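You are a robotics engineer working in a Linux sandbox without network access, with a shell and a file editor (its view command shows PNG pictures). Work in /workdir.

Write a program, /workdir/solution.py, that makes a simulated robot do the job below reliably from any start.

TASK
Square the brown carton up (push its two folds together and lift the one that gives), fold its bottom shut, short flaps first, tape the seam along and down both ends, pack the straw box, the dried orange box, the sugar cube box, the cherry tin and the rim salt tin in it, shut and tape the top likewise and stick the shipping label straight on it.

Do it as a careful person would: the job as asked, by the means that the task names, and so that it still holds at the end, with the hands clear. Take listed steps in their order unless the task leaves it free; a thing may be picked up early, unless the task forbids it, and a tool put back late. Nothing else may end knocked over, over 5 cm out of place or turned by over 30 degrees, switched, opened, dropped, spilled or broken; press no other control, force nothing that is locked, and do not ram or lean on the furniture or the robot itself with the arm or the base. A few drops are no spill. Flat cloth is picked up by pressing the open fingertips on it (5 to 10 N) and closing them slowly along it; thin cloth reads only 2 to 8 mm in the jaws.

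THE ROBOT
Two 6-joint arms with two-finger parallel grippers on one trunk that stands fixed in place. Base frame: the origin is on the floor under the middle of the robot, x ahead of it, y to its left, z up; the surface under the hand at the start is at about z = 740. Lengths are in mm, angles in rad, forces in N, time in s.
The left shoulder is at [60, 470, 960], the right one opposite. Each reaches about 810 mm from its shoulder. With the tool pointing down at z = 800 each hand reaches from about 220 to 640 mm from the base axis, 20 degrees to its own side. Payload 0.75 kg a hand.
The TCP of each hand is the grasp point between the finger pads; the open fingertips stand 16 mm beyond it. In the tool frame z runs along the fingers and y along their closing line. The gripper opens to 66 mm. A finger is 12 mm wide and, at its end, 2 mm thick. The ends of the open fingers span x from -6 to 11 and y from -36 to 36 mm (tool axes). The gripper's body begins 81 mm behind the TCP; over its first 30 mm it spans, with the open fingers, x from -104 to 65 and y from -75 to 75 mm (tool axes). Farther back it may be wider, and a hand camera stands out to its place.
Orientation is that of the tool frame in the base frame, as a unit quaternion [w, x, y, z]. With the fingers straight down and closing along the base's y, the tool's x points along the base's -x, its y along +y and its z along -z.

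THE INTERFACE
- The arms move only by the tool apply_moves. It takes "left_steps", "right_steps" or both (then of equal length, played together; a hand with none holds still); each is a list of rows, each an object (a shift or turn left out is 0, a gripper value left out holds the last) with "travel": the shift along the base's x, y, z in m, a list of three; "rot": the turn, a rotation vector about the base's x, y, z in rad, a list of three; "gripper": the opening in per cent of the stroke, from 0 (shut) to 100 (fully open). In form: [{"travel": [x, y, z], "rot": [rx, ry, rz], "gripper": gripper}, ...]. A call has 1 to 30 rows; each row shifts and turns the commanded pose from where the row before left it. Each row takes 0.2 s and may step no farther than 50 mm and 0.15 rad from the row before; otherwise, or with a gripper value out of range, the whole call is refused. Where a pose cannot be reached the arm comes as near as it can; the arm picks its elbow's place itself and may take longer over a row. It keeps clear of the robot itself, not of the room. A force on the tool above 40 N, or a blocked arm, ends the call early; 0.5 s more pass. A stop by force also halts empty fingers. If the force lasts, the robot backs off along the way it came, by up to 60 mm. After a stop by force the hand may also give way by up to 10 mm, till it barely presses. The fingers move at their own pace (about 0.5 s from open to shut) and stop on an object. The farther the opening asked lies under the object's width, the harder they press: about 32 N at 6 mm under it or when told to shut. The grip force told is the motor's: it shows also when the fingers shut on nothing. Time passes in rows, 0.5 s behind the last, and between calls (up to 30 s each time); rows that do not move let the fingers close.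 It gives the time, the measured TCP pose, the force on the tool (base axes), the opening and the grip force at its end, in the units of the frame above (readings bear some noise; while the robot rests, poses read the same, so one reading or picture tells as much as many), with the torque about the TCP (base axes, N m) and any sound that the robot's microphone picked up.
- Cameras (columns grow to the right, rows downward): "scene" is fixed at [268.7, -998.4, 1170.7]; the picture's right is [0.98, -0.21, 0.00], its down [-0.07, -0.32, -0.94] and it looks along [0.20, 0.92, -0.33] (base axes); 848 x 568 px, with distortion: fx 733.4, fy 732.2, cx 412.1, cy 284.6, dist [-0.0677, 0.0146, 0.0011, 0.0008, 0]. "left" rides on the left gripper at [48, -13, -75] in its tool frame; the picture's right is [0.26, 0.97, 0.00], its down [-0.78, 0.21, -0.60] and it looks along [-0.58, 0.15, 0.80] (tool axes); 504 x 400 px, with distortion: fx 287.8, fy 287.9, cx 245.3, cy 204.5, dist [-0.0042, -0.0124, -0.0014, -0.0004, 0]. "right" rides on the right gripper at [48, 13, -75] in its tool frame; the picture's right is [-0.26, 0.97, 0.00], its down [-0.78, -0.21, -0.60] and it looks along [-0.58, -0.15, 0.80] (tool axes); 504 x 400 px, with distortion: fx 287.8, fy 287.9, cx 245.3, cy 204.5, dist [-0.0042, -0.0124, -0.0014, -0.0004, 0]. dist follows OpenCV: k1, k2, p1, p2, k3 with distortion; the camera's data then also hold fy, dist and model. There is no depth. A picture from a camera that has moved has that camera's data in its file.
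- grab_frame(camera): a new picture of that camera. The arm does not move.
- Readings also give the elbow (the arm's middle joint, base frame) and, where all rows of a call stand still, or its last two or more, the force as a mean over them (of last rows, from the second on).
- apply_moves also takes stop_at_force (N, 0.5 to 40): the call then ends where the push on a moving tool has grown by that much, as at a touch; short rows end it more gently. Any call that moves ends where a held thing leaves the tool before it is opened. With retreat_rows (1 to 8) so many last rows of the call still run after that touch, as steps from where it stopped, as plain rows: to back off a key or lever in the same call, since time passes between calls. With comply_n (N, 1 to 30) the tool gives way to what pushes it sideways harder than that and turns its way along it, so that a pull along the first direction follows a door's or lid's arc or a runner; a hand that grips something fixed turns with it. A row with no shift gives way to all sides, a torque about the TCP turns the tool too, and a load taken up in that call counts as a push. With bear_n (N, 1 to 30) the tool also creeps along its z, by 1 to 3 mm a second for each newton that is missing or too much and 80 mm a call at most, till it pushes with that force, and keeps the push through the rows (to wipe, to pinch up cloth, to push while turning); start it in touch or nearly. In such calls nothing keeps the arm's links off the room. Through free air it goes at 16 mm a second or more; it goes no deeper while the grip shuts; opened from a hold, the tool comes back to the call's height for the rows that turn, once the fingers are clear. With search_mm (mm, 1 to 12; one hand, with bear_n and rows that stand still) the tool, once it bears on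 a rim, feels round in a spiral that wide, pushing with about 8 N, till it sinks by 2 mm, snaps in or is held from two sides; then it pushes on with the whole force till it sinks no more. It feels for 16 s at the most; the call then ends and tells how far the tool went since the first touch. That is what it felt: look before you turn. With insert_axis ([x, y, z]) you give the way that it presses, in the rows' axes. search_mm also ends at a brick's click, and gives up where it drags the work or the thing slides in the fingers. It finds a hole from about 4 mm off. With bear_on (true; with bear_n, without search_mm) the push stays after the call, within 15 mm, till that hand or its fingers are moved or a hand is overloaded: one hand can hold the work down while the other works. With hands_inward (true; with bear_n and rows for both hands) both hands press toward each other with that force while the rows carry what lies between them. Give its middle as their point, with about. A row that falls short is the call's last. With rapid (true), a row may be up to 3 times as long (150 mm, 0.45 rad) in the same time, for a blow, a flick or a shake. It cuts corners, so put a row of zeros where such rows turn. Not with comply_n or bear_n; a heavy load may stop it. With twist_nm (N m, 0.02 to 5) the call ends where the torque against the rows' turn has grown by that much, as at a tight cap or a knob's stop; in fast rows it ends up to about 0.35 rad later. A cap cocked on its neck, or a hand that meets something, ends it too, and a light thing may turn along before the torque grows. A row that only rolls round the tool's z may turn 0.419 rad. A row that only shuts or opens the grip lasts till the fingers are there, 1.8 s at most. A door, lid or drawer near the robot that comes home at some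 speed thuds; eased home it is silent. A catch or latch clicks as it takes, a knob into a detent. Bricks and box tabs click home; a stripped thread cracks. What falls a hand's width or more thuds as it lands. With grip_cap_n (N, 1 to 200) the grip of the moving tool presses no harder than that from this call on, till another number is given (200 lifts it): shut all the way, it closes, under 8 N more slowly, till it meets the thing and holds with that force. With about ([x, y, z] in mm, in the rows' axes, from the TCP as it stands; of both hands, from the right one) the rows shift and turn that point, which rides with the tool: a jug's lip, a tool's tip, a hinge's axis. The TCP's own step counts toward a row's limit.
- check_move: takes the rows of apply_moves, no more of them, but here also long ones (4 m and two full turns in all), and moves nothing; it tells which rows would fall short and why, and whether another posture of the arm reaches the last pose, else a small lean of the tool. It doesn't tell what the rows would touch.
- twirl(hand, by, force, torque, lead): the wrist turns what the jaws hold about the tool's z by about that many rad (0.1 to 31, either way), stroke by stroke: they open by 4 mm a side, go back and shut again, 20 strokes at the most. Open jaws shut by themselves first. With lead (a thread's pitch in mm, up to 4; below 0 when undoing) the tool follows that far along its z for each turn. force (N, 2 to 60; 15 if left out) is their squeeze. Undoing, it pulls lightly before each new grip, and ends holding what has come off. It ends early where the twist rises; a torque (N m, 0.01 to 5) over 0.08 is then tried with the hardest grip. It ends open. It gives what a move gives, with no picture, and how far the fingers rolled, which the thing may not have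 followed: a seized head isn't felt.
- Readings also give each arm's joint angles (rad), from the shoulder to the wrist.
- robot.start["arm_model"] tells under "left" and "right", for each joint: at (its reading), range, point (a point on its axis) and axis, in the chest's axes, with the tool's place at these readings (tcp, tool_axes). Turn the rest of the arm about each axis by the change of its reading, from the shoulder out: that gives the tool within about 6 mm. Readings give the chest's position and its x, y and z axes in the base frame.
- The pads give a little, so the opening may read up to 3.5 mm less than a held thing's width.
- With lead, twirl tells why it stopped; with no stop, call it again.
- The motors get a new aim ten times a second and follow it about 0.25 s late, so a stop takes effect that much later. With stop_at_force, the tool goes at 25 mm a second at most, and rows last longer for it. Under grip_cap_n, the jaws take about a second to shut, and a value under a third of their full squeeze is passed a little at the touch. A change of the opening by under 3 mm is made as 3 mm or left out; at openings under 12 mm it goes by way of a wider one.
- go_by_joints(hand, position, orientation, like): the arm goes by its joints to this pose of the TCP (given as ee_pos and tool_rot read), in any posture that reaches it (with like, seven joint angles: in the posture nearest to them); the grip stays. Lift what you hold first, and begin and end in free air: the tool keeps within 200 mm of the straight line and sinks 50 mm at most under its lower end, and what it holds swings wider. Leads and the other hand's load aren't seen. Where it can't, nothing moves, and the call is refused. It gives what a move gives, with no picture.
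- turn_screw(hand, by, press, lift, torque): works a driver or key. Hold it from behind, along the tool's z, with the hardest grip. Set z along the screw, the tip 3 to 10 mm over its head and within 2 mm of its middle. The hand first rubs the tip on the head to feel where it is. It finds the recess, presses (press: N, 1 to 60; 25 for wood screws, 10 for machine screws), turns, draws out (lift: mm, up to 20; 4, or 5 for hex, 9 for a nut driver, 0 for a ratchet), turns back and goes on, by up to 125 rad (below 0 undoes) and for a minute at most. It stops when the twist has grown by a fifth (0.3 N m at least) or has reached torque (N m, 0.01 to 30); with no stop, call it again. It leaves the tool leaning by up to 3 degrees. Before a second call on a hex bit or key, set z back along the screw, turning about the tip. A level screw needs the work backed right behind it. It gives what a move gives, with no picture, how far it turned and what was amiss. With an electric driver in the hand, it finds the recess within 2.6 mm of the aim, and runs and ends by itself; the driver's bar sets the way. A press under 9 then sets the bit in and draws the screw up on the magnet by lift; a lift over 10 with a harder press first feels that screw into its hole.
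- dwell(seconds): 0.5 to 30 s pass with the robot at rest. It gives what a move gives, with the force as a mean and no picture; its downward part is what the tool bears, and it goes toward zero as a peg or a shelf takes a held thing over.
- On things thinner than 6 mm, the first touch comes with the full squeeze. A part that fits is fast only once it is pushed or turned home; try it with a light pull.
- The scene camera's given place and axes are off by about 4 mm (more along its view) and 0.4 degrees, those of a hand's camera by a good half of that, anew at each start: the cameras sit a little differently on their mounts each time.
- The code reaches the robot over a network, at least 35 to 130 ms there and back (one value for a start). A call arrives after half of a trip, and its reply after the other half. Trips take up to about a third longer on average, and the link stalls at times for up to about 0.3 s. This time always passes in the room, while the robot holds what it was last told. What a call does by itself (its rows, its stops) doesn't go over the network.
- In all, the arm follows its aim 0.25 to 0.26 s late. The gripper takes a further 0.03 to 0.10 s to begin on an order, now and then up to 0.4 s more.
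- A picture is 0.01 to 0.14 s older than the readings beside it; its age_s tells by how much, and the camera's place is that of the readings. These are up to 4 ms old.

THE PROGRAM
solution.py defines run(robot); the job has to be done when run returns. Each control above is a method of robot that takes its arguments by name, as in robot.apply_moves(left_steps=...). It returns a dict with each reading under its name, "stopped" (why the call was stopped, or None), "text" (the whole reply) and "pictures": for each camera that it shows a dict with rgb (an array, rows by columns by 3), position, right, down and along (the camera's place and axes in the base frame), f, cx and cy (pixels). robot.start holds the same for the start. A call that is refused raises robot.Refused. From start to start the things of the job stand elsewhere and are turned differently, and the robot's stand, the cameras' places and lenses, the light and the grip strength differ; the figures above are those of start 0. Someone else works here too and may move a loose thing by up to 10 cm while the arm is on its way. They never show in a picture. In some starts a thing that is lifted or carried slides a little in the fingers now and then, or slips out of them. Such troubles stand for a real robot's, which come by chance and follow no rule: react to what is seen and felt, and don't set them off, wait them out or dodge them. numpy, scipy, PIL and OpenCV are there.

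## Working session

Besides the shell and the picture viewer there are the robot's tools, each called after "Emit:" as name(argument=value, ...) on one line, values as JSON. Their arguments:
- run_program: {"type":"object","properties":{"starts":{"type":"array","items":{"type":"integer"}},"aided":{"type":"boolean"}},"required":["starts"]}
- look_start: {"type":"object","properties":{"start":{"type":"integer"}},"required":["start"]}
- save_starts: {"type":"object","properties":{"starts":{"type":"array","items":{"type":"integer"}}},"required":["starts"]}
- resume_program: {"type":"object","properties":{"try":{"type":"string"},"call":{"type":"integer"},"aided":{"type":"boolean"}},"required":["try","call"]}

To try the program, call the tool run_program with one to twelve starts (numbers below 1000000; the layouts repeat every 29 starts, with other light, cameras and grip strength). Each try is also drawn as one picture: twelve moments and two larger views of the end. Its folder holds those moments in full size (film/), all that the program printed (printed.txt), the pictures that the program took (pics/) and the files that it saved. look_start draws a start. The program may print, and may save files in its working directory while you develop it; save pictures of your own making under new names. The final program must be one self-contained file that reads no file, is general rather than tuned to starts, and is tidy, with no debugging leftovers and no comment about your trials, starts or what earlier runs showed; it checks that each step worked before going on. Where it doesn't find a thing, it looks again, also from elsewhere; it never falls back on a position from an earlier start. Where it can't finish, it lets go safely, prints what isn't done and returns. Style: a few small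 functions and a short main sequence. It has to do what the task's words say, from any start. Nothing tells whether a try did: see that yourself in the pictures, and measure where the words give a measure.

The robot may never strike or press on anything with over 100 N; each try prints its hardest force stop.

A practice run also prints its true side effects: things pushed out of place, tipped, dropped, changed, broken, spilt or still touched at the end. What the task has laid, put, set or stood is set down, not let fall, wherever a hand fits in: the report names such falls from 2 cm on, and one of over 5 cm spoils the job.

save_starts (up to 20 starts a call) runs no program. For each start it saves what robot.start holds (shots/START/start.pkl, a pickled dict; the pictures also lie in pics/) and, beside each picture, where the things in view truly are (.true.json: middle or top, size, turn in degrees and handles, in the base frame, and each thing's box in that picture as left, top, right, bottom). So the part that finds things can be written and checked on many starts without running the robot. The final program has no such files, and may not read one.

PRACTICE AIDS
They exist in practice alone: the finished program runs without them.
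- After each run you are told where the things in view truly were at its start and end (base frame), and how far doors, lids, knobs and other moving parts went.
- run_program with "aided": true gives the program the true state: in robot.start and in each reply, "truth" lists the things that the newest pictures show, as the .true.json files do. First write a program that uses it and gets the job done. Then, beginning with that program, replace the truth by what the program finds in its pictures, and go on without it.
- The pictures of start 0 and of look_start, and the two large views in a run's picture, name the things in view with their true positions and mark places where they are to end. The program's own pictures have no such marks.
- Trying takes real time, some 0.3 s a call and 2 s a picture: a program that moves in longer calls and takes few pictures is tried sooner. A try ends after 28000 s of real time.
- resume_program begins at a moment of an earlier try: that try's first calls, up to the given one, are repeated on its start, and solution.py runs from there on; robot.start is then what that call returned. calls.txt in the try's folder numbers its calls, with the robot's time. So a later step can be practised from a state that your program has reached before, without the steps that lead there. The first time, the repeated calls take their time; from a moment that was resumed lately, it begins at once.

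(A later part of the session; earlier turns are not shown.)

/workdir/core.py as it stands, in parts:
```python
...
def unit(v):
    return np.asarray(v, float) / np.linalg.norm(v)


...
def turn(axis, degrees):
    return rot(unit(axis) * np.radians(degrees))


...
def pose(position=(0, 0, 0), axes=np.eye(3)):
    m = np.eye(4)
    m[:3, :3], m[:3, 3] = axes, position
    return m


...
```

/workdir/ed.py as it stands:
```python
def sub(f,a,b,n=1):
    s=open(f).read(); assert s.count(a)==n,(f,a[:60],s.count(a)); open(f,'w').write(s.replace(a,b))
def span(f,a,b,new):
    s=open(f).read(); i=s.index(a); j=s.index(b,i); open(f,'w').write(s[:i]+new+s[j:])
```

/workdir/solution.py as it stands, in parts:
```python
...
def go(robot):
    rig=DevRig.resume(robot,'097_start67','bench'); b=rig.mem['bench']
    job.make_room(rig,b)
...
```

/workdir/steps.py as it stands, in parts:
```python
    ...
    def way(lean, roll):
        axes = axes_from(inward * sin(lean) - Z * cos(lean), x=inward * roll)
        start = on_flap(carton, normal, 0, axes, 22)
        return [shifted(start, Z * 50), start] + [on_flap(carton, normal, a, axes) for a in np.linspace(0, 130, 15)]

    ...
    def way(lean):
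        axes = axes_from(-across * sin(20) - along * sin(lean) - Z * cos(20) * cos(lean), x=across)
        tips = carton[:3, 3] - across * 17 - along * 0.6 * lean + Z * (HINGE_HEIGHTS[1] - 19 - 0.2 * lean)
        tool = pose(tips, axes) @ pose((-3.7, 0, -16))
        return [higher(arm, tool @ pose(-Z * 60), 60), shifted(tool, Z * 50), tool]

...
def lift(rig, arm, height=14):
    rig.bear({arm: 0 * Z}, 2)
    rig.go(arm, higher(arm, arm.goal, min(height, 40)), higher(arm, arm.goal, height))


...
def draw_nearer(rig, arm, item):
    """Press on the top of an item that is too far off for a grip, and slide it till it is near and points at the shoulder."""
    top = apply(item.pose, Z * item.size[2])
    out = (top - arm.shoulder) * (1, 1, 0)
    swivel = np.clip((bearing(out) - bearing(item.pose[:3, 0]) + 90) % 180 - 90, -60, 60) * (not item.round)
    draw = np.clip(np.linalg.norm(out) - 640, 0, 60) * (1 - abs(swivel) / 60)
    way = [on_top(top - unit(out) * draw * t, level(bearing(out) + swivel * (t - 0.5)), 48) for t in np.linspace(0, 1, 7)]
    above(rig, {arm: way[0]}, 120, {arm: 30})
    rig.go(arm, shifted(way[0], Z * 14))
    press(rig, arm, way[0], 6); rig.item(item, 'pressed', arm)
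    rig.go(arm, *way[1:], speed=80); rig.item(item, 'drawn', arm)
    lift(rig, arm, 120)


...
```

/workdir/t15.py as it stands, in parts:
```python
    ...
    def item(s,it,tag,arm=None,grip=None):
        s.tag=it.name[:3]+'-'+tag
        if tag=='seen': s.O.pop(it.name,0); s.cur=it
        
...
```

```bash
cd /workdir && cat core.py
```

```text
import cv2
import numpy as np
from scipy.ndimage import map_coordinates
from scipy.optimize import least_squares
from scipy.spatial.transform import Rotation

X, Y, Z = np.eye(3)
TABLE = 740.0


class Failed(Exception):
    """A step that could not be done."""


def persist(tries, step, recover):
    """Do a step; each time that it fails, recover and begin it again."""
    for attempt in range(tries - 1):
        try:
            return step(attempt)
        except Failed as trouble:
            print(f"Trying again, as {trouble}.")
            recover()
    return step(tries - 1)


# ---------------------------------------------------------------- geometry

def vec(*values):
    return np.array(values, float)


def unit(v):
    return np.asarray(v, float) / np.linalg.norm(v)


def rot(vector):
    return cv2.Rodrigues(np.asarray(vector, float))[0]


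def turn(axis, degrees):
    return rot(unit(axis) * np.radians(degrees))


def rotvec(matrix):
    return Rotation.from_matrix(matrix).as_rotvec()


def cos(degrees):
    return np.cos(np.radians(degrees))


def sin(degrees):
    return np.sin(np.radians(degrees))


def level(degrees):
    return vec(cos(degrees), sin(degrees), 0)


def bearing(v):
    return np.degrees(np.arctan2(v[1], v[0]))


def pose(position=(0, 0, 0), axes=np.eye(3)):
    m = np.eye(4)
    m[:3, :3], m[:3, 3] = axes, position
    return m


def inverse(m):
    return pose(-m[:3, :3].T @ m[:3, 3], m[:3, :3].T)


def apply(m, points):
    return np.asarray(points, float) @ m[:3, :3].T + m[:3, 3]


def shifted(m, by):
    return pose(m[:3, 3] + by, m[:3, :3])


def axes_from(z, x=None, y=None):
    """Axes with the given z and with x (or y) as near as may be to the one given."""
    z = unit(z)
    y = unit(np.cross(z, x)) if x is not None else unit(y - z * (z @ y))
    return np.column_stack([np.cross(y, z), y, z])


def between(a, b, t):
    return pose(a[:3, 3] + (b[:3, 3] - a[:3, 3]) * t, rot(rotvec(b[:3, :3] @ a[:3, :3].T) * t) @ a[:3, :3])


def gap(a, b):
    """Distance (mm) and angle (rad) between two poses."""
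    return np.linalg.norm(a[:3, 3] - b[:3, 3]), np.linalg.norm(rotvec(b[:3, :3] @ a[:3, :3].T))


# ---------------------------------------------------------------- the arms

UPPER_ARM, FOREARM, HAND, CRANK = 305.94, 300.0, 199.7, 0.1974
LOW = vec(-3.054, -1.815, 0.035, -3.054, -1.833, -3.054)
HIGH = vec(3.054, 1.222, 3.107, 3.054, 2.199, 3.054)
SOFTNESS = vec(0.33, 0.33, 0.25, 0.7, 0.4, 3.0)     # of the joints, in degrees per N m
STROKE = 66.0


class Arm:
    """Kinematics of one arm, the errors of its readings and what it was last told."""

    def __init__(self, name, side):
        self.name, self.side = name, side
        self.shoulder = vec(60, 470 * side, 960)
        self.camera = pose((48, -13 * side, -75), axes_from((-0.577, 0.154 * side, 0.802), x=(0.257 * side, 0.966, 0)))
        self.offset = np.zeros(6)       # true joint angles less the read ones
        self.mount = np.zeros(6)        # the camera's true place on the hand less the given one
        self.tip = np.zeros(3)          # the fingers' true place on the hand less the given one
        self.bias = np.zeros(6)         # learned part of how far the joints trail everywhere
        self.trim = np.zeros(6)         # and in the present posture
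        self.slack = np.zeros(6)        # which way each joint last moved, -1 to 1
        self.load = np.zeros(6)         # the force that the tool is to exert, and the moment about its TCP
        self.adrift = False             # whether its command is known only roughly
        self.read = self.q = self.aim = None

    def chain(self, q):
        """Tool pose, and a point on and the direction of each joint's axis."""
        base = rot(-self.side * q[0] * Z)
        elbow = self.shoulder + base @ rot(Y * (q[1] + CRANK)) @ Z * UPPER_ARM
        fore = base @ rot(Y * (q[1] + q[2]))
        wrist = elbow + fore[:, 2] * FOREARM
        rolled = fore @ rot(-self.side * q[3] * Z)
        tool = rolled @ rot(Y * q[4]) @ rot(-self.side * q[5] * Z)
        points = np.array([self.shoulder, self.shoulder, elbow, wrist, wrist, wrist])
        axes = np.array([-self.side * Z, base[:, 1], base[:, 1],
                         -self.side * fore[:, 2], rolled[:, 1], -self.side * tool[:, 2]])
        return pose(wrist + tool[:, 2] * HAND, tool), points, axes

    def nominal(self, q):
        return self.chain(q)[0]

    def forward(self, q):
        return self.nominal(q) @ pose(self.tip)

    def solutions(self, tool, margin=0.08):
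        """The elbow-up joint angles that give this tool pose, within the joints' ranges."""
        w = apply(tool, -self.tip - Z * HAND) - self.shoulder
        d = np.linalg.norm(w)
        if not 120 < d < UPPER_ARM + FOREARM - 3:
            return []
        heading, slope = np.arctan2(w[1], w[0]), np.arctan2(np.hypot(w[0], w[1]), w[2])
        upper = slope - np.arccos((UPPER_ARM ** 2 + d * d - FOREARM ** 2) / (2 * UPPER_ARM * d)) - CRANK
        fore = slope + np.arccos((FOREARM ** 2 + d * d - UPPER_ARM ** 2) / (2 * FOREARM * d))
        m = (rot(heading * Z) @ rot(fore * Y)).T @ tool[:3, :3]
        found = []
        for s in (1, -1):
            q = vec(-self.side * heading, upper, fore - upper, -self.side * np.arctan2(s * m[1, 2], s * m[0, 2]),
                    s * np.arccos(np.clip(m[2, 2], -1, 1)), -self.side * np.arctan2(s * m[2, 1], -s * m[2, 0]))
            if (q - self.offset > LOW + margin).all() and (q - self.offset < HIGH - margin).all():
                found.append(q)
        return found

    def solve(self, tool, near=None):
        """The joint angles nearest to the given ones, or else those with the wrist bent the usual way."""
        found = self.solutions(tool)
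        if not found:
            raise Failed(f"the {self.name} arm cannot reach {np.round(tool[:3, 3])}")
        return found[0] if near is None else min(found, key=lambda q: np.abs(q - near).sum())

    def weight_torques(self, q):
        """Torque (N m) of the arm's own weight about the shoulder and the elbow."""
        tool, (shoulder, _, elbow, wrist, _, _), axes = self.chain(q)
        ahead = np.cross(axes[1], Z) * 9.81e-3
        hand, fore = wrist + tool[:3, 2] * 75, (elbow + wrist) / 2
        return (ahead @ (0.56 * (elbow - shoulder) + 0.75 * (fore - shoulder) + hand - shoulder),
                ahead @ (0.75 * (fore - elbow) + hand - elbow))

    def true_joints(self, read):
        return read + self.offset + vec(0, np.radians(0.025) * (self.weight_torques(read)[0] - 6), 0, 0, 0, 0)

    def aim_for(self, q, slack):
        """The pose to command so that, after sag, friction and load, the joints truly stand at q."""
        shoulder, elbow = self.weight_torques(q)
        tool, points, axes = self.chain(q)
        wrist = axes @ np.cross(Z, tool[:3, 2])
        sag = vec(0, -0.18 * shoulder, -0.08 * elbow, -0.55 * wrist[3], -0.35 * wrist[4], 0)
        friction = vec(0.2, 0.44 + 0.08 * abs(shoulder), 0.45, 0.17, 0.21, 0.24)
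        strain = SOFTNESS * (np.c_[np.cross(axes, tool[:3, 3] - points), axes] @ self.load) / 1000
        lead = np.radians(sag + friction * slack + strain) + self.bias + self.trim
        return self.nominal(2 * q - self.true_joints(q) + lead)

    @property
    def goal(self):
        """Where the tool is meant to be."""
        return self.forward(self.q)

    @property
    def tool(self):
        """Where the tool truly is."""
        return self.forward(self.true_joints(self.read))


class Rig:
    """Both arms and the cameras, in true coordinates."""

    def __init__(self, robot):
        self.robot = robot
        self.left, self.right = self.arms = Arm("left", 1), Arm("right", -1)
        self.tones, self.heard = {}, ""
        self.take(robot.start)
        for arm in self.arms:
            self.jump(arm, parked(arm))

    def take(self, reply):
        if "left_ee_pos" in reply:
            self.reply = reply
            for arm in self.arms:
                arm.read = np.delete(reply[arm.name + "_joint angles"], 2).astype(float)
        return reply

    def call(self, control, **arguments):
        reply = getattr(self.robot, control)(**arguments)
        self.heard += "".join(line for line in reply["text"].splitlines() if line.startswith("heard"))
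        return self.take(reply)

    def drive(self, arms, control, **arguments):
        """A call that moves these arms, and has to run to its end. A stop resets the commands of both."""
        try:
            reply = self.call(control, **arguments)
            trouble = reply["stopped"] or "out of reach" in reply["text"] and "out of reach"
            arms = self.arms if reply["stopped"] else arms
        except self.robot.Refused as refusal:
            trouble = refusal
        if trouble:
            for arm in arms:
                self.resync(arm)
            raise Failed(f"a move was cut short ({trouble})")

    def jump(self, arm, q):
        """Go far by the robot's own planner, which also makes its command known."""
        arm.q, arm.slack, arm.trim = q, np.sign(q - arm.read), np.zeros(6)
        arm.aim, arm.adrift = arm.aim_for(q, arm.slack), False
        self.drive([arm], "go_by_joints", hand=arm.name, position=arm.aim[:3, 3].tolist(), like=np.insert(q, 2, 0).tolist(),
                   orientation=np.roll(Rotation.from_matrix(arm.aim[:3, :3]).as_quat(), 1).tolist())

    def resync(self, arm):
        arm.q, arm.slack, arm.trim, arm.load = arm.true_joints(arm.read), np.zeros(6), np.zeros(6), np.zeros(6)
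        arm.aim, arm.adrift = arm.aim_for(arm.q, arm.slack), True

    def width(self, arm):
        return self.reply[arm.name + "_grip_width"]

    def force(self, arm):
        return np.array(self.reply[arm.name + "_force"], float)

    def look(self, arm=None):
        """A new picture from a hand's camera, or from the scene's."""
        name = arm.name if arm else "scene"
        view = View(self.call("grab_frame", camera=name)["pictures"][name], arm)
        self.tones.setdefault(name, view.balance(self.tones.get(name)))
        return view

    def play(self, tracks, grips=None, loads=None, **options):
        """Run through lists of joint angles, one row each, easing into the loads."""
        count = max(len(track) for track in tracks.values())
        for first in range(0, count, 30):
            steps = {}
            for arm, track in tracks.items():
                rows = steps[arm.name + "_steps"] = []
                for i in range(first, min(first + 30, count)):
                    q = track[min(i, len(track) - 1)]
                    arm.slack = np.clip(arm.slack + (q - arm.q) / 0.004, -1, 1)
                    arm.trim = arm.trim * np.exp(-np.abs(q - arm.q) / 0.1)
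                    if loads and arm in loads:
                        arm.load = arm.load + (np.pad(loads[arm], (0, 6 - len(loads[arm]))) - arm.load) / (count - i)
                    aim = arm.aim_for(q, arm.slack)
                    distance, angle = gap(arm.aim, aim)
                    aim = between(arm.aim, aim, min(1, 49.5 / max(distance, 1), 0.149 / max(angle, 0.01)))
                    rows.append({"travel": ((aim[:3, 3] - arm.aim[:3, 3]) / 1000).tolist(),
                                 "rot": rotvec(aim[:3, :3] @ arm.aim[:3, :3].T).tolist()})
                    if grips and arm in grips:
                        rows[-1]["gripper"] = float(np.clip(100 * grips[arm] / STROKE, 0, 100))
                    arm.q, arm.aim = q, aim
            self.drive(tracks, "apply_moves", **steps, **options)

    def move(self, ways, speed=120, grips=None, **options):
        """Move the tools in straight lines through their lists of poses, in step with each other."""
        tracks = {arm: [arm.q] for arm in ways}
        for poses in zip(*ways.values()):
            starts = [arm.forward(tracks[arm][-1]) for arm in ways]
            longest = max(max(d, 330 * a) for d, a in map(gap, starts, poses))
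            count = max(1, int(np.ceil(longest / (0.2 * speed))))
            for arm, start, end in zip(ways, starts, poses):
                for i in range(count):
                    tracks[arm].append(arm.solve(between(start, end, (i + 1) / count), tracks[arm][-1]))
        self.play({arm: track[1:] for arm, track in tracks.items()}, grips, **options)

    def go(self, arm, *poses, grip=None, **options):
        self.move({arm: poses}, grips=None if grip is None else {arm: grip}, **options)

    def swing(self, targets, grips=None, speed=190):
        """Move to the given joint angles through joint space."""
        tracks = {}
        for arm, q in targets.items():
            if arm.adrift or q[4] * arm.q[4] < 0.03:
                self.jump(arm, q)
            fine = [arm.forward(arm.q + (q - arm.q) * t) for t in np.linspace(0, 1, 13)]
            longest = 12 * max(max(d, 330 * a) for d, a in map(gap, fine, fine[1:]))
            count = int(max(longest, 200 * np.abs(q - arm.q).max()) / (0.2 * speed)) + 1
            tracks[arm] = [arm.q + (q - arm.q) * (i + 1) / count for i in range(count)]
        self.play(tracks, grips)

    def grip(self, arm, width, **options):
        try:
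            self.play({arm: [arm.q]}, {arm: width}, **options)
        except Failed:
            if abs(self.width(arm) - width) > 5:
                raise

    def bear(self, loads, rows=4):
        """Where the tools stand, come to exert these forces."""
        self.play({arm: [arm.q] * rows for arm in loads}, loads=loads)

    def settle(self, *arms, within=1.2):
        """In free air, take out what the joints still trail."""
        for _ in range(3):
            late = [arm for arm in arms if gap(arm.tool, arm.goal)[0] > within]
            if not late:
                return
            for arm in late:
                error = arm.q - arm.true_joints(arm.read)
                off = np.abs(error) > 0.0015
                arm.bias = arm.bias + 0.1 * error
                arm.trim = arm.trim + off * np.where(error * arm.slack > 0, 0.8, 0.4) * error
                arm.slack = np.where(off, np.sign(error), arm.slack)
            self.play({arm: [arm.q] for arm in late})


# ---------------------------------------------------------------- pictures

CARD_WARMTH = 0.35      # log(red / blue) of the carton, above the table's


class View:
    """A picture, with the true place of the camera that took it."""

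    def __init__(self, picture, arm=None):
        self.rgb, self.arm = picture["rgb"], arm
        self.matrix = np.array([[picture["f"], 0, picture["cx"]], [0, picture["fy"], picture["cy"]], [0, 0, 1]])
        self.dist = np.array(picture["dist"], float)
        self.pose = pose(picture["position"], axes_from(picture["along"], x=picture["right"]))
        if arm:
            self.read = arm.read
            self.on_hand = inverse(arm.nominal(arm.read)) @ self.pose
            self.place()
        smooth = cv2.GaussianBlur(self.rgb.astype(np.float32), (0, 0), 0.7) + 4
        red, green, blue = np.log(smooth).transpose(2, 0, 1)
< truncated lines 356-394 >
...ct(self, points, camera=None):
        camera = self.pose if camera is None else camera
        c = (np.asarray(points, float) - camera[:3, 3]) @ camera[:3, :3]
        depth = np.maximum(c[..., 2], 5)
        x, y = c[..., 0] / depth, c[..., 1] / depth
        k1, k2, p1, p2, k3 = self.dist
        r2 = np.minimum(x * x + y * y, 1.6)
        scale = 1 + r2 * (k1 + r2 * (k2 + r2 * k3))
        u = x * scale + 2 * p1 * x * y + p2 * (r2 + 2 * x * x)
        v = y * scale + p1 * (r2 + 2 * y * y) + 2 * p2 * x * y
        return np.stack([u, v], -1) * self.matrix[[0, 1], [0, 1]] + self.matrix[:2, 2]

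    def sample(self, image, points, outside=0):
        uv = self.project(points)
        return map_coordinates(image, [uv[..., 1], uv[..., 0]], order=1, cval=outside)

    def on_level(self, pixels, z):
        flat = cv2.undistortPoints(np.asarray(pixels, float).reshape(-1, 1, 2), self.matrix, self.dist).reshape(-1, 2)
        rays = np.c_[flat, np.ones(len(flat))] @ self.pose[:3, :3].T
        return self.pose[:3, 3] + rays * ((z - self.pose[2, 3]) / rays[:, 2:])


# ---------------------------------------------------------------- fitting shapes to pictures

CUBE = np.array([[i, j, k] for i in (-0.5, 0.5) for j in (-0.5, 0.5) for k in (-0.5, 0.5)])


def block(centre, size, axes=np.eye(3)):
    return np.asarray(centre, float) + (CUBE * size) @ axes.T


def drum(centre, diameter, height):
    ring = np.linspace(0, 360, 32, endpoint=False)
    return centre + np.array([(cos(a) * diameter / 2, sin(a) * diameter / 2, z * height) for a in ring for z in (-0.5, 0.5)])


def ramp(image, low, high):
    return np.clip((image - low) / (high - low), 0, 1)


def hulls(view, parts, camera=None):
    """The picture of convex parts: their corners' pixels, the order round each, and the mask of all."""
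    pixels = view.project(parts, camera)
    rings = [cv2.convexHull(p.astype(np.float32), returnPoints=False)[:, 0] for p in pixels]
    mask = np.zeros(view.bright.shape, np.uint8)
    for p, ring in zip(pixels, rings):
        cv2.fillConvexPoly(mask, np.round(p[ring] * 8).astype(np.int32), 1, shift=3)
    return pixels, rings, cv2.morphologyEx(mask, cv2.MORPH_CLOSE, np.ones((5, 5), np.uint8))


def spots(parts, marks):
    """Points on edges, each given as part, corner, next corner and share of the way."""
    part, first, second = marks[:, :3].astype(int).T
    return parts[part, first] * (1 - marks[:, 3:]) + parts[part, second] * marks[:, 3:]


def outline(view, parts, camera=None, spacing=6):
    """Marks along the parts' common outline, with their pixels and outward normals."""
    pixels, rings, mask = hulls(view, parts, camera)
    marks, normals = [(0, 0, 0, 0)], [(0, 0)]
    for part, (p, ring) in enumerate(zip(pixels, rings)):
        for i, j in zip(ring, np.roll(ring, -1)):
            edge = p[j] - p[i]
            length = np.linalg.norm(edge)
            if 0.5 * spacing < length < 2000:
                normal = vec(edge[1], -edge[0]) / length
                count = max(1, int(length / spacing))
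                marks += [(part, i, j, (k + 0.5) / count) for k in range(count)]
                normals += [normal * np.sign(normal @ (p[i] - p.mean(0)))] * count
    marks, normals = np.array(marks, float)[1:], np.array(normals, float)[1:]
    at = view.project(spots(parts, marks), camera)
    beyond = at + 2 * normals
    keep = map_coordinates(mask, [beyond[:, 1], beyond[:, 0]], order=0, cval=1) == 0
    return marks[keep], at[keep], normals[keep]


def find_steps(inside, outside, at, normals, reach):
    """Along each normal, the pixel where 'inside' gives way to 'outside', and whether there is one."""
    along = np.arange(-reach - 3, reach + 3.1, 0.5)
    line = at[:, None] + normals[:, None] * along[None, :, None]
    ins, outs = (map_coordinates(image, [line[..., 1], line[..., 0]], order=1) for image in (inside, outside))
    ins, outs = (np.lib.stride_tricks.sliding_window_view(a, 13, axis=1) for a in (ins, outs))
    score = ins[..., :5].mean(2) * outs[..., 8:].mean(2)
    best = np.argmax(score * (1 - 0.2 * np.abs(along[6:-6]) / reach), 1)
    rows = np.arange(len(at))
    share = ins[rows, best] / (ins[rows, best] + outs[rows, best] + 1e-3)
    return score[rows, best] > 0.5, at + normals * (along[best + 6] + (share.sum(1) - 6.5) / 2)[:, None]


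def fit(pictures, build, start, sigma, reaches, spacing=6):
    """Adjust the numbers of a shape, build(numbers), until its outline lies on the pictures' edges.

    Each picture is a view, its images of inside and outside, and which of the parts they show.
    Returns the numbers and the share of the outline's visible marks that found their edge."""
    numbers = np.array(start, float)
    for reach in reaches:
        parts, matches, seen = build(numbers), [], 0
        for view, (inside, outside), which in pictures:
            marks, at, normals = outline(view, parts[which], spacing=spacing)
            if len(marks):
                found, edge = find_steps(inside, outside, at, normals, reach)
                matches.append((view, which, marks[found], edge[found], normals[found]))
                seen += (map_coordinates(inside + outside, [at[:, 1], at[:, 0]], order=0) > 0.5).sum()

        def misses(x):
            shape = build(x)
            return np.concatenate([((view.project(spots(shape[which], marks)) - edge) * normals).sum(1)
                                   for view, which, marks, edge, normals in matches] + [(x - start) / sigma])

        numbers = least_squares(misses, numbers, loss="soft_l1", f_scale=max(0.5, reach / 8),
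                                x_scale=sigma, max_nfev=14).x
    return numbers, (np.abs(misses(numbers)[:-len(numbers)]) < 1.5).sum() / max(seen, 25)


def agreement(view, inside, outside, parts):
    """The share of the parts' visible outline that lies on an edge of the picture; 1 if next to none is visible."""
    _, at, normals = outline(view, parts)
    found, edge = find_steps(inside, outside, at, normals, 3)
    seen = (map_coordinates(inside + outside, [at[:, 1], at[:, 0]], order=0) > 0.5).sum()
    return (found & (np.linalg.norm(edge - at, axis=1) < 2)).sum() / seen if seen > 30 else 1


def overlap(views, colours, parts):
    """How many more pixels of their own colour than of another these parts cover."""
    return sum((hulls(view, parts)[2] * np.subtract(*colours(view))).sum() for view in views)


def layers(views, colours, which=slice(None)):
    return [(view, colours(view), which) for view in views]


def search(views, parts, colours, headings, allowed=None):
    """The score, and the x, y and heading, at which these parts cover the most of their colour with the least round them."""
    xs, ys, height = np.arange(80, 880, 4.0), np.arange(-740, 720, 4.0), parts[..., 2].mean()
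    grid = np.stack([*np.meshgrid(xs, ys, indexing="ij"), np.full((len(xs), len(ys)), TABLE + height)], -1)
    inside, outside = np.sum([[view.sample(image, grid) for image in colours(view)] for view in views], 0)
    evidence = (inside / np.maximum(inside + outside, 1)).astype(np.float32)
    half, best = int(np.abs(parts[..., :2]).max() / 2.8) + 7, (-1, None)
    for heading in headings:
        mask = np.zeros((2 * half + 1,) * 2, np.uint8)
        for corners in parts @ turn(Z, heading).T:
            cv2.fillConvexPoly(mask, cv2.convexHull(np.round(corners[:, 1::-1] / 4 + half).astype(np.int32)), 1)
        rim = cv2.dilate(mask, cv2.getStructuringElement(cv2.MORPH_ELLIPSE, (13, 13))) - mask
        score = cv2.filter2D(evidence, -1, mask / mask.sum() - rim / rim.sum(), borderType=cv2.BORDER_CONSTANT)
        if allowed:
            score[~allowed(grid[..., :2])] = -1
        i, j = np.unravel_index(score.argmax(), score.shape)
        if score[i, j] > best[0]:
            best = score[i, j], vec(xs[i], ys[j], heading)
    return best


# ---------------------------------------------------------------- the carton's shape

LENGTH, WIDTH, BOARD, FLAP = 240.0, 170.0, 3.6, 86.0
HINGE_HEIGHTS = 51.0, 47.0      # of the long and the short flaps, from the walls' middle


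def carton_parts(square, bottom=(0, 0, 0, 0), top=(0, 0, 0, 0)):
    """Walls and flaps round the carton's middle: x along it, y across it, z to its top.

    square is the angle at the folds; the flaps' angles go front, right, back, left, and 90 is shut."""
    across = vec(-cos(square), sin(square), 0) * WIDTH / 2
    corners = [X * LENGTH / 2 - across, -X * LENGTH / 2 - across, -X * LENGTH / 2 + across, X * LENGTH / 2 + across]
    parts = []
    for i in range(4):
        first, second = corners[i], corners[(i + 1) % 4]
        span, along, height = np.linalg.norm(second - first), unit(second - first), HINGE_HEIGHTS[i % 2]
        inward = vec(along[1], -along[0], 0)
        middle = (first + second - inward * BOARD) / 2
        parts.append(block(middle, (span, BOARD, 2 * height), np.column_stack([along, inward, Z])))
        for end, angle in ((-Z, bottom[i]), (Z, top[i])):
            out, face = end * cos(angle) + inward * sin(angle), inward * cos(angle) - end * sin(angle)
            parts.append(block(middle + end * height + out * FLAP / 2, (span - 4, BOARD, FLAP),
                               np.column_stack([along, face, out])))
    return np.array(parts)


def on_table(x, y, heading, z=0):
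    return pose((x, y, TABLE + z), turn(Z, heading))


LYING = np.column_stack([Y, Z, X])      # the carton on its front wall, its top away from the robot
FLAT = apply(pose(Z * (BOARD + WIDTH / 2 * sin(2)), LYING), carton_parts(2))
FINGERTIPS = np.array([[(x, side * (STROKE / 2 + y), z)
                        for z, xs, ys in ((16, (-1.2, 8.6), (0, 1.5)), (-6, (-7, 12.9), (1, 11.7)))
                        for x in xs for y in ys] for side in (1, -1)])


# ---------------------------------------------------------------- finding the flat carton, and calibrating on it

def fit_fingers(arm, views):
    """Find the camera's place on the hand from where the open fingertips show."""
    for reach in (18, 8, 4, 3):
        matches = []
        for view in views:
            view.place()
            marks, at, normals = outline(view, FINGERTIPS, view.mounted, spacing=4)
            light = ramp(view.bright / np.percentile(view.bright[:150], 70), 0.35, 0.8)
            found, edge = find_steps(1 - light, light, at, normals, reach)
            found &= spots(FINGERTIPS, marks)[:, 2] > -4
            matches.append((view, spots(FINGERTIPS, marks[found]), edge[found], normals[found]))

        def misses(x):
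            return np.concatenate([((view.project(points, shifted(view.mounted, x - arm.mount[:3])) - edge) * normals)
                                   .sum(1) for view, points, edge, normals in matches] + [x / 2.5])

        arm.mount[:3] = least_squares(misses, arm.mount[:3], loss="soft_l1", f_scale=0.5).x


def fit_arms(arms, views, place):
    """Find the errors of the arms' readings, and the flat carton's place, from pictures of it."""
    spread = np.r_[np.radians([1, 0.7, 0.7, 2, 2, 2, 0.25, 0.25, 0.25]), 1.5, 1.5, 1.5]
    sigma, start = np.r_[100, 100, 20, spread, spread], np.r_[place, np.zeros(24)]
    numbers, images = start, [view.cardboard() for view in views]

    def adopt(x):
        for arm, errors in zip(arms, x[3:].reshape(2, -1)):
            arm.offset, arm.mount[3:], arm.tip = np.split(errors, (6, 9))
        for view in views:
            view.place()
        return apply(on_table(*x[:3]), FLAT)

    for reach in (36, 24, 12, 6, 3, 3):
        parts, matches = adopt(numbers), []
        for view, (inside, outside) in zip(views, images):
            marks, at, normals = outline(view, parts, spacing=9)
            found, edge = find_steps(inside, outside, at, normals, reach)
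            matches.append((view, marks[found], edge[found], normals[found]))

        def misses(x):
            shape = adopt(x)
            return np.concatenate([((view.project(spots(shape, marks)) - edge) * normals).sum(1)
                                   for view, marks, edge, normals in matches] + [2 * (x - start) / sigma])

        numbers = least_squares(misses, numbers, loss="soft_l1", f_scale=max(0.5, reach / 8),
                                x_scale=sigma, max_nfev=20).x
    parts = adopt(numbers)
    return numbers[:3], sorted(agreement(view, *image, parts) for view, image in zip(views, images))[2]


DOWN = turn(Y, 180)


def viewpoint(arm, eye, target, down):
    """The tool pose that puts the camera at eye, with target above the picture's middle."""
    axes = axes_from(np.subtract(target, eye), y=np.asarray(down, float)) @ turn(X, -10)
    return pose(eye, axes) @ inverse(arm.camera)


def parked(arm):
    return arm.solve(pose((290, 440 * arm.side, 1100), turn(Z, -20 * arm.side) @ DOWN))


def park(rig, *arms):
    rig.swing({arm: parked(arm) for arm in arms}, {arm: STROKE for arm in arms})


def varied_postures(arm, target, count):
    """Joint angles that show the target to the arm's camera and differ as much as may be."""
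    chance, found = np.random.default_rng(0), []
    for _ in range(1500):
        eye = chance.uniform((220, -60, 1040), (480, 430, 1260)) * (1, arm.side, 1)
        tool = viewpoint(arm, eye, target, turn(Z, chance.uniform(-180, 180)) @ X)
        if tool[2, 3] > 980 and tool[0, 3] < 500 and tool[2, 2] < -0.3:
            found += [q for q in arm.solutions(tool, 0.35) if q[4] > 0.35 and abs(q[3]) < 1.5 and abs(q[5]) < 2]
    found, chosen = np.array(found), [parked(arm)]
    for _ in range(count):
        apart = np.linalg.norm((found[:, None] - np.array(chosen)) * (3, 3, 2, 1, 1, 0.7), axis=2).min(1)
        chosen.append(found[apart.argmax()])
    return sorted(chosen[1:], key=lambda q: q[5])


def overview(rig, arm, across):
    tool = viewpoint(arm, (330, 170 * arm.side + across, 1230), (440, across, TABLE), X)
    rig.swing({arm: arm.solve(tool)})
    view = rig.look(arm)
    park(rig, arm)
    return view


def survey(rig):
    """Find the flat carton and calibrate both arms on it. Returns its pose, and the pictures."""
    views = []
    for across in (0, 150, -150):
        views += [overview(rig, arm, across) for arm in rig.arms]
        score, place = search(views, FLAT, View.cardboard, range(-45, 46, 3))
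        if score > 0.5:
            break
    else:
        raise Failed("the flat carton was not found")
    for arm in rig.arms:
        for q in varied_postures(arm, vec(*place[:2], TABLE), 8):
            rig.swing({arm: q})
            views.append(rig.look(arm))
        park(rig, arm)
        fit_fingers(arm, [view for view in views if view.arm is arm])
    views.append(overview(rig, rig.left, across))
    place, agreed = fit_arms(rig.arms, views, place)
    for arm in rig.arms:
        arm.q = arm.true_joints(arm.q)
    print('survey agreement', round(agreed, 2))
    if agreed < 0.55:
        raise Failed("the pictures of the flat carton do not agree")
    return on_table(*place), views
```

```bash
cd /workdir && cat dev.py whole.py merge.py head.txt gun.py | head -330
```

```text
import pickle,sys,os
from core import *
np.set_printoptions(suppress=True,linewidth=200,precision=2)
class DevRig(Rig):
    n=0; verbose=True
    def __init__(s,robot):
        s.truth={}; s.mem={}; s.states={}; super().__init__(robot)
    def take(s,r):
        s.seen=[]
        for t in r.get('truth') or []: s.truth[t['name']]=t; s.seen.append(t['name'])
        return super().take(r)
    def call(s,control,**k):
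        r=super().call(control,**k); s.n+=1
        if control=='apply_moves':
            with open('load.pkl','ab') as f: pickle.dump([(a.name,a.q,a.true_joints(a.read),a.slack,s.force(a),np.array(r[a.name+'_wrist_torque'])) for a in s.arms],f)
        extra=[l for l in r['text'].split('\n') if not l.startswith(('stops so far','left_','right_','time_s','chest','left joints','right joints','pictures','truth'))]
        if extra and control!='grab_frame': print(f'  #{s.n} >>',extra)
        return r
    def show(s,tag='',*arms):
        for a in arms or s.arms:
            t,g=a.tool,a.goal
            print(f"#{s.n} {tag} {a.name[0]} p{np.round(t[:3,3]).astype(int)} e{np.round(t[:3,3]-g[:3,3],1)} er{np.round(np.degrees(rotvec(t[:3,:3]@g[:3,:3].T)),1)} F{np.round(s.force(a)).astype(int)} w{s.width(a)} q{np.round(a.read,1)}")
    def snap(s,cam='scene',tag=''):
        cam=getattr(cam,'name',cam)
        r=s.call('grab_frame',camera=cam); p=r['pictures'][cam]; name=f'p_{s.n:03d}{tag}_{cam}'
        cv2.imwrite(name+'.png',p['rgb'][:,:,::-1])
        pickle.dump(dict(pic=p,truth=r.get('truth'),r={k:v for k,v in s.reply.items() if k not in('pictures','truth')},arms=s.arms,tones=s.tones),open(name+'.pkl','wb'))
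        return p
    def look(s,arm=None,tag=''):
        name=arm.name if arm else 'scene'
        view=View(s.snap(name,tag),arm); s.tones.setdefault(name,view.balance(s.tones.get(name))); return view
    def angles(s,tag=''):
        import io,contextlib
        b=io.StringIO()
        with contextlib.redirect_stdout(b): s._angles('')
        l=b.getvalue().split(' ',1)[1].strip(); print(f'#{s.n} {tag}',l if l!=getattr(s,'_last','') else '='); s._last=l
    def _angles(s,tag=''):
        t=s.truth; c=t.get('brown carton',{}); i=t.get('brown carton inside',{})
        short=lambda k:''.join(w[0] if w not in('back','bottom') else {'back':'k','bottom':'B'}[w] for w in k.split()[2:]).replace('tf','T').replace('Bf','B')
        print(f'#{s.n} {tag}','front' ,c.get('centre') if 'brown carton' in s.seen else None,c.get('yaw'),c.get('tilt'),'in',i.get('top'),i.get('yaw'),' '.join(f"{short(k)}={t[k]['now']:.{1 if 'wall' in k else 0}f}" for k in sorted(s.seen) if 'now' in t[k] and 'carton' in k and abs(t[k]['now'])>.9 and 'back wall' not in k))
    def item(s,it,tag,arm=None,grip=None):
        t=s.truth.get({'tape gun':'red tape gun'}.get(it.name,it.name),{}); fresh='' if t.get('name') in s.seen else 'STALE'
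        out=f"#{s.n} {it.name[:6]} {tag} true {t.get('centre')} {t.get('yaw')} tilt {t.get('tilt')} {fresh}"
        if tag=='seen': out+=f" est {np.round(it.dbg[1],1)} score {it.dbg[0]:.2f} m {it.dbg[2]:.2f}"
        if arm: out+=f" w {s.width(arm)} e {np.round(arm.tool[:3,3]-arm.goal[:3,3],1)} F {np.round(s.force(arm))}"
        if grip is not None: out+=f" held {np.round(apply(arm.tool@inverse(grip),Z*it.size[2]/2),1)}"
        print(out)
    def lab(s,tag):
        t=s.truth['shipping label']; print(f'#{s.n} label {tag}',t['centre'],t['yaw'],'tilt',t['tilt'],t['foot_top_z'],{k:v for k,v in t.items() if k not in('name','centre','size','yaw','tilt','foot_top_z','box')} if tag=='dabbed' else '','' if 'shipping label' in s.seen else 'STALE','e',np.round(s.right.tool[:3,3]-s.right.goal[:3,3]),'F',np.round(s.force(s.right)),np.round(s.force(s.left)))
    def where(s,C,square=0,flaps=()):
        print(f'#{s.n} located',np.round(C[:3,3],1),round(bearing(C[:3,0])-90,1),'sq',round(square,1),np.round(flaps),'m',round(s.dbg[1],2),end=' | '); s.angles()
    def mark(s,name):
        while name in s.states: name+='2'
        d={k:v for k,v in s.__dict__.items() if k not in('robot','reply','states')}
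        s.states[name]=pickle.dumps(d); pickle.dump(s.states,open('marks.pkl','wb')); print(f'== mark {name} at call {s.n}')
    @classmethod
    def resume(cls,robot,run,name):
        s=cls.__new__(cls); s.states=pickle.load(open(f'/workdir/runs/{run}/marks.pkl','rb'))
        s.__dict__.update(pickle.loads(s.states[name])); s.robot=robot; s.heard=''
        s.states={k:s.states[k] for k in list(s.states)[:list(s.states).index(name)+1]}
        for a in s.arms: a.adrift=getattr(a,'adrift',False); a.load=np.pad(a.load,(0,6-len(a.load)))
        s.take(robot.start); pickle.dump(s.states,open('marks.pkl','wb')); return s
DOWN=turn(Y,180)
def cal0(rig):
    rig.left.offset=np.radians([0.53,-0.1,0.1,-0.14,-2.0,0.3]); rig.left.mount=vec(3.8,1.4,-3.6,*np.radians([.19,-.43,0]))
    rig.right.offset=np.radians([1.48,0.0,-0.02,-3.08,-1.0,1.97]); rig.right.mount=vec(-1.9,-.2,2.5,*np.radians([-.25,-.15,0]))
    for a in rig.arms: rig.resync(a)
def viewpose(arm,eye,at,down):
    return pose(eye,axes_from(np.array(at,float)-eye,y=np.array(down,float)))@inverse(arm.camera)
def load(f):
    d=pickle.load(open(f,'rb')); cam=f.split('_')[-1][:-4]
    arm={'left':d['arms'][0],'right':d['arms'][1]}.get(cam); v=View(d['pic'],arm); v.d=d; v.balance(d.get('tones',{}).get(cam)); return v
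def ortho(v,frame,ur,vr,s=3,grid=20,gamma=.55):
    """picture of the xy plane of frame; x to the right, y up"""
    u=np.arange(ur[0],ur[1],1/s); w=np.arange(vr[1],vr[0],-1/s); U,V=np.meshgrid(u,w)
    uv=v.project(apply(frame,np.stack([U,V,0*U],-1))).astype(np.float32)
    im=cv2.remap(v.rgb[:,:,::-1],uv[...,0],uv[...,1],cv2.INTER_CUBIC); im=np.clip(255*(im/255.)**gamma,0,255).astype(np.uint8); o=im.copy()
    for a in range(int(np.ceil(ur[0]/grid))*grid,ur[1],grid):
        c=int((a-ur[0])*s); cv2.line(o,(c,0),(c,9999),(0,255,0),1); cv2.putText(im,str(a),(c+2,12),0,.4,(0,255,255),1)
    for a in range(int(np.ceil(vr[0]/grid))*grid,vr[1],grid):
        c=int((vr[1]-a)*s); cv2.line(o,(0,c),(9999,c),(0,255,0),1); cv2.putText(im,str(a),(2,c-2),0,.4,(0,255,255),1)
    return cv2.addWeighted(im,.75,o,.25,0)

def overlay(v,parts,colours=None,size=200,pad=14,reach=3):
    marks,at,n=outline(v,parts,spacing=4)
    if len(at)<5: return None
    c=(at.min(0)+at.max(0))/2; r=np.ptp(at,axis=0).max()/2+pad; s=size/2/r
    M=np.array([[s,0,size/2-s*c[0]],[0,s,size/2-s*c[1]]]); im=cv2.warpAffine(v.rgb[:,:,::-1],M,(size,size),flags=cv2.INTER_CUBIC)
    im=np.clip(255*(im/255.)**.7,0,255).astype(np.uint8); P=lambda p:tuple(np.round(M@np.r_[p,1]).astype(int).tolist())
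    if colours:
        f,e=find_steps(*colours(v),at,n,reach)
        for p in e[f]: cv2.circle(im,P(p),1,(255,0,0),-1)
    for p in at: cv2.circle(im,P(p),0,(0,255,0),-1)
    return im
def sheet(ims,cols,name='/workdir/v/m.png'):
    ims=[i for i in ims if i is not None]; ims+=[ims[0]*0]*(-len(ims)%cols)
    cv2.imwrite(name,np.vstack([np.hstack(ims[k:k+cols]) for k in range(0,len(ims),cols)]))
import sys; sys.path.insert(0,'/workdir')
from gun import *
import job
job.Rig=DevRig
run=logged(job.run)
"""core + see + steps + job -> final.py, without the development hooks"""
import ast,re,sys
HOOKS={'angles','show','snap','gun','tp','item','where','mark','lab'}
def debug(node):
    if isinstance(node,ast.Assign):
        t=ast.unparse(node.targets[0]); return t.endswith('.dbg') or t.startswith('rig.mem')
    if isinstance(node,ast.Expr) and isinstance(node.value,ast.Call):
        f=node.value.func
        if isinstance(f,ast.Attribute) and ast.unparse(f.value)=='rig' and f.attr in HOOKS: return True
        if isinstance(f,ast.Name) and f.id=='print': return not ast.unparse(node.value.args[0]).lstrip('f').startswith(("'Trying","\"Trying","'The carton","\"Stopped","'Stopped"))
    return False
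def strip(src):
    lines=src.split('\n')
    for n in sorted((n for n in ast.walk(ast.parse(src)) if debug(n)),key=lambda n:(-n.lineno,-n.col_offset)):
        assert n.lineno==n.end_lineno; l=lines[n.lineno-1]; a,b=l[:n.col_offset],l[n.end_col_offset:]
        lines[n.lineno-1]=(a.rstrip().rstrip(';')+b if a.strip() else a+b.lstrip('; ') if b.strip() else None)
    return '\n'.join(l for l in lines if l is not None)
imports,body=set(),[]
for f in 'core see steps job'.split():
    out=[]
    for l in strip(open(f+'.py').read()).split('\n'):
        if re.match(r'(import|from) ',l):
            if '*' not in l: imports.add(l)
        else: out.append(l)
    body.append('\n'.join(out).strip('\n'))
std=sorted(l for l in imports if not re.search('cv2|numpy|scipy',l)); ext=sorted((l for l in imports if l not in std),key=lambda l:(l[0]=='f',l))
open('final.py','w').write(open('head.txt').read()+'\n'.join(std)+'\n\n'+'\n'.join(ext)+'\n\n'+'\n\n\n'.join(body)+'\n')
src=open('final.py').read(); compile(src,'final.py','exec')
print(len(src.split('\n')),'lines; longest',max(map(len,src.split('\n'))),'; semicolons:',[l.strip()[:60] for l in src.split('\n') if re.search(r'\); ',l)])
"""Erect a flat carton, tape its bottom, pack five things in it, tape its top and stick a label on it.

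The arms are soft and their readings are off, so they are first calibrated on pictures of the flat carton, and every
move is aimed beyond its goal by what sag, friction and load will take. Lengths are in mm, forces in N, and angles in
degrees unless they are the joints'.
"""
from dev import *
from steps import *
ROLLER=vec(142,-50,0)
def gun_at(roller,s,psi):
    u=-Z*cos(psi)-s*sin(psi); w=np.cross(Z,s)
    return pose(roller,axes_from(w,x=u))@pose(-ROLLER)
def gs(g,tag=''):
    t=g.truth['red tape gun']; R=g.right
    print(g.n,tag,'gun',t['centre'],t['yaw'],t['tilt'],'in hand',np.round(apply(inverse(R.tool),np.array([t['centre'],t['handles'][0]])+(4,-2,0))).tolist() if 'red tape gun' in g.seen else None,{k:g.truth[k] for k in g.seen if 'tape' in k and 'gun' not in k})
def held(g):
    T=g.truth['red tape gun']; p=apply(inverse(g.right.tool),np.array([T['centre'],T['handles'][0]])+(4,-2,0)); d=p[0]-p[1]
    beta=np.degrees(np.arctan2(d[2],d[0])); w=unit(np.cross(d,-Y)); u=turn(w,-np.degrees(np.arctan2(17,93.5)))@unit(d)
    return inverse(pose(p[0],np.column_stack([u,np.cross(w,u),w]))),beta
def dense(key,step=25):
    out=[key[0]]
    for a,b in zip(key,key[1:]):
        a,b=np.array(a,float),np.array(b,float); n=int(np.ceil(max(np.linalg.norm((b-a)[:2]),abs(b-a)[2]*3.3)/step))
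        out+=[a+(b-a)*(i+1)/n for i in range(n)]
    return out
class Tp:
    def __init__(t,g,c,h):
        t.g,t.c,t.s=g,vec(*c),level(h+90); t.known=set(g.truth); t.H,_=held(g)
    def P(t,a,z,psi,x=0): return gun_at(t.c+t.s*a+Z*z+np.cross(Z,t.s)*x,t.s,psi)@t.H
    def rip(t): return 'heard: rip' in t.g.reply['text']
    def rep(t,tag,ang=True):
        g=t.g; R=g.right; h,b=held(g); r=apply(R.tool@inverse(h),ROLLER)-t.c; F=g.force(R); u=(R.tool@inverse(h))[:3,0]
        print(f'#{g.n} {tag} beta {b:.0f} roller along {r@t.s:.0f} across {r@np.cross(Z,t.s):.0f} z {r[2]:.0f} psi {np.degrees(np.arctan2(-u@t.s,-u[2])):.0f} F {F@t.s:.0f} {F[2]:.0f}',{k:g.truth[k] for k in g.seen if k not in t.known} or '',end=' ')
        g.angles() if ang else print()
def _gun(g,tag=''):
    T=g.truth['red tape gun']; H,b=held(g); R=g.right
    print(f'#{g.n} {tag} gun',T['centre'],T['yaw'],T['tilt'],T['foot_top_z'][0],'grip at',np.round(H[:3,3],1),f'beta {b:.1f} w {g.width(R)} F',g.reply['right_gripper_force'],'e',np.round(R.tool[:3,3]-R.goal[:3,3]),np.round(R.read[3:],2),'' if 'red tape gun' in g.seen else 'STALE')
DevRig.gun=_gun
def true_gun(g):
    T=g.truth['red tape gun']; return pose(np.array(T['centre'])+(4,-2,0),turn(Z,T['yaw']))
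def _tp(g,C,stage):
    R=g.right; h,b=held(g); G=inverse(C)@R.tool@inverse(h); r=apply(G,ROLLER); u=G[:3,0]; F=g.force(R)@C[:3,:3]
    e=(R.tool[:3,3]-R.goal[:3,3])@C[:3,:3]
    print(f'#{g.n} to {np.round(stage).astype(int)} beta {b:.0f} roller {r[0]:.0f} {ON_BOTTOM-r[2]:.0f} across {r[1]:.0f} psi {np.degrees(np.arctan2(-u[0],-u[2])):.0f} F {F[0]:.0f} {F[2]:.0f} e {np.round(e)}',end=' '); g.angles()
DevRig.tp=_tp
def logged(f):
    import contextlib,traceback
    def run(robot):
        with open('log.txt','w',buffering=1) as o, contextlib.redirect_stdout(o):
            try: f(robot); print('DONE')
            except Failed as e: print('FAILED',e); cv2.imwrite('p_999_scene.png',robot.grab_frame(camera='scene')['pictures']['scene']['rgb'][:,:,::-1])
            except Exception: print('FAILED',traceback.format_exc()[-900:])
        L=open('log.txt').read().split('\n'); print('\n'.join(l[:110] for l in L if l.startswith(('Trying','FAILED','Stopped','The carton','label off'))), [l[8:] for l in L if l.startswith('== mark')][-1:])
    return run
```

```bash
cd /workdir && python3 - <<'E'
from ed import *
sub('steps.py','''    rig.go(arm, *way[1:], speed=80); rig.item(item, 'drawn', arm)
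    lift(rig, arm, 120)''','''    rig.go(arm, *way[1:], speed=80); rig.item(item, 'drawn', arm)
    item.pose = pose(item.pose[:3, 3] - unit(out) * draw, turn(Z, swivel) @ item.pose[:3, :3])
    lift(rig, arm, 120)''')
E
cat t44.py; OMP_NUM_THREADS=1 timeout 500 python3 t44.py 2>&1 | tail -50
```

```text
from t15 import *
import io,contextlib
def one(i):
    g=Fake(i); stub(g); out=[]
    old=job.pick_up
    def pu(rig,arm,item,choose):
        grip=choose(); z=grip[:3,2]; y=grip[:3,1]
        T=item.pose@grip; way=lifting(arm,T)
        out.append(f"{arm.name[0]} {item.name[:5]} at {np.round(item.pose[:2,3])} h{bearing(item.pose[:3,0]):.0f} d{np.linalg.norm(item.pose[:2,3]-arm.shoulder[:2]):.0f} lean {np.degrees(np.arccos(-z[2])):.0f} tilt {np.degrees(np.arcsin(y[2])):.0f} askew {0 if item.round else np.degrees(np.arcsin(y[0])):.0f} along {apply(grip,(3.5,0,8))[0]:.0f} ease {ease(arm,way):.2f}")
        return old(rig,arm,item,choose)
    job.pick_up=pu
    with contextlib.redirect_stdout(io.StringIO()):
        b=Bench.__new__(Bench); b.items,b.gun,b.label,b.flat=things_of(i); b.plan(g); make_room(g,b)
    job.pick_up=old
    return '\n'.join(f'{i} '+o for o in out)
import multiprocessing as mp
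print('\n'.join(o for o in mp.Pool(2).map(one,range(29),1) if o))
0 l straw at [310. 156.] h-89 d401 lean 0 tilt 0 askew 0 along -52 ease 0.53
0 l rim s at [646. 207.] h-94 d642 lean 35 tilt 0 askew 0 along 0 ease 0.24
1 l dried at [456. 326.] h-49 d421 lean 0 tilt 0 askew 0 along 0 ease 0.42
1 l sugar at [693. 246.] h-20 d671 lean 35 tilt 0 askew 0 along -17 ease 0.27
2 l sugar at [659. 132.] h-16 d688 lean 35 tilt 0 askew -0 along -17 ease 0.19
3 l straw at [356. 480.] h177 d296 lean 0 tilt 0 askew 0 along 0 ease 0.41
3 l dried at [383. 326.] h-34 d354 lean 0 tilt 0 askew 0 along 0 ease 0.55
4 l straw at [464. 179.] h25 d498 lean 0 tilt 0 askew 0 along 0 ease 0.46
5 l cherr at [316. 348.] h-109 d284 lean 0 tilt 0 askew 0 along 0 ease 0.43
6 l dried at [309. 134.] h-173 d418 lean 0 tilt 0 askew 0 along 0 ease 0.67
7 l straw at [373. 295.] h-73 d359 lean 0 tilt 0 askew 0 along 0 ease 0.53
7 l sugar at [282. 295.] h-86 d283 lean 20 tilt 0 askew -28 along 17 ease 0.55
8 l sugar at [386. 292.] h154 d371 lean 0 tilt 0 askew 0 along 0 ease 0.58
9 l dried at [704. 212.] h-32 d694 lean 35 tilt 0 askew 23 along -24 ease 0.20
10 l dried at [403. 270.] h-170 d397 lean 0 tilt 0 askew 0 along 0 ease 0.64
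10 l rim s at [609. 100.] h29 d662 lean 35 tilt 0 askew 0 along 0 ease 0.20
11 l sugar at [576. 175.] h166 d594 lean 20 tilt 0 askew 0 along 0 ease 0.31
12 l straw at [305. 193.] h-84 d370 lean 0 tilt 0 askew 0 along 0 ease 0.54
13 l straw at [326. 300.] h-69 d316 lean 0 tilt 0 askew 0 along 0 ease 0.44
13 l sugar at [585. 193.] h-86 d594 lean 35 tilt 0 askew 0 along 0 ease 0.26
14 l dried at [449. 207.] h-167 d470 lean 0 tilt 0 askew 0 along 0 ease 0.54
14 l sugar at [652. 278.] h129 d622 lean 35 tilt 0 askew 0 along 0 ease 0.30
15 l sugar at [612. 260.] h-36 d591 lean 20 tilt 0 askew 0 along 0 ease 0.35
16 l straw at [354. 527.] h-168 d299 lean 0 tilt 0 askew 0 along 0 ease 0.42
17 l sugar at [629. 340.] h85 d584 lean 20 tilt 0 askew -28 along 17 ease 0.19
17 l rim s at [518. 297.] h-115 d490 lean 0 tilt 0 askew 0 along 0 ease 0.48
18 l sugar at [645. 194.] h172 d647 lean 35 tilt 0 askew 0 along 0 ease 0.27
19 l straw at [330. 192.] h-117 d388 lean 0 tilt 0 askew 0 along 0 ease 0.59
19 r sugar at [ 553. -103.] h-68 d615 lean 35 tilt 0 askew -28 along 17 ease 0.26
19 l sugar at [375.   0.] h-60 d566 lean 20 tilt 0 askew 0 along 0 ease 0.46
20 l dried at [469. 246.] h-124 d466 lean 0 tilt 0 askew 0 along 0 ease 0.56
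22 l dried at [400. 282.] h-82 d389 lean 0 tilt 0 askew 0 along 0 ease 0.61
22 l sugar at [592.  18.] h6 d698 lean 50 tilt 0 askew 28 along -17 ease 0.18
24 l sugar at [438. 298.] h8 d415 lean 0 tilt 0 askew 0 along 0 ease 0.48
27 l sugar at [599.  57.] h78 d679 lean 50 tilt 0 askew 28 along 17 ease 0.12
```

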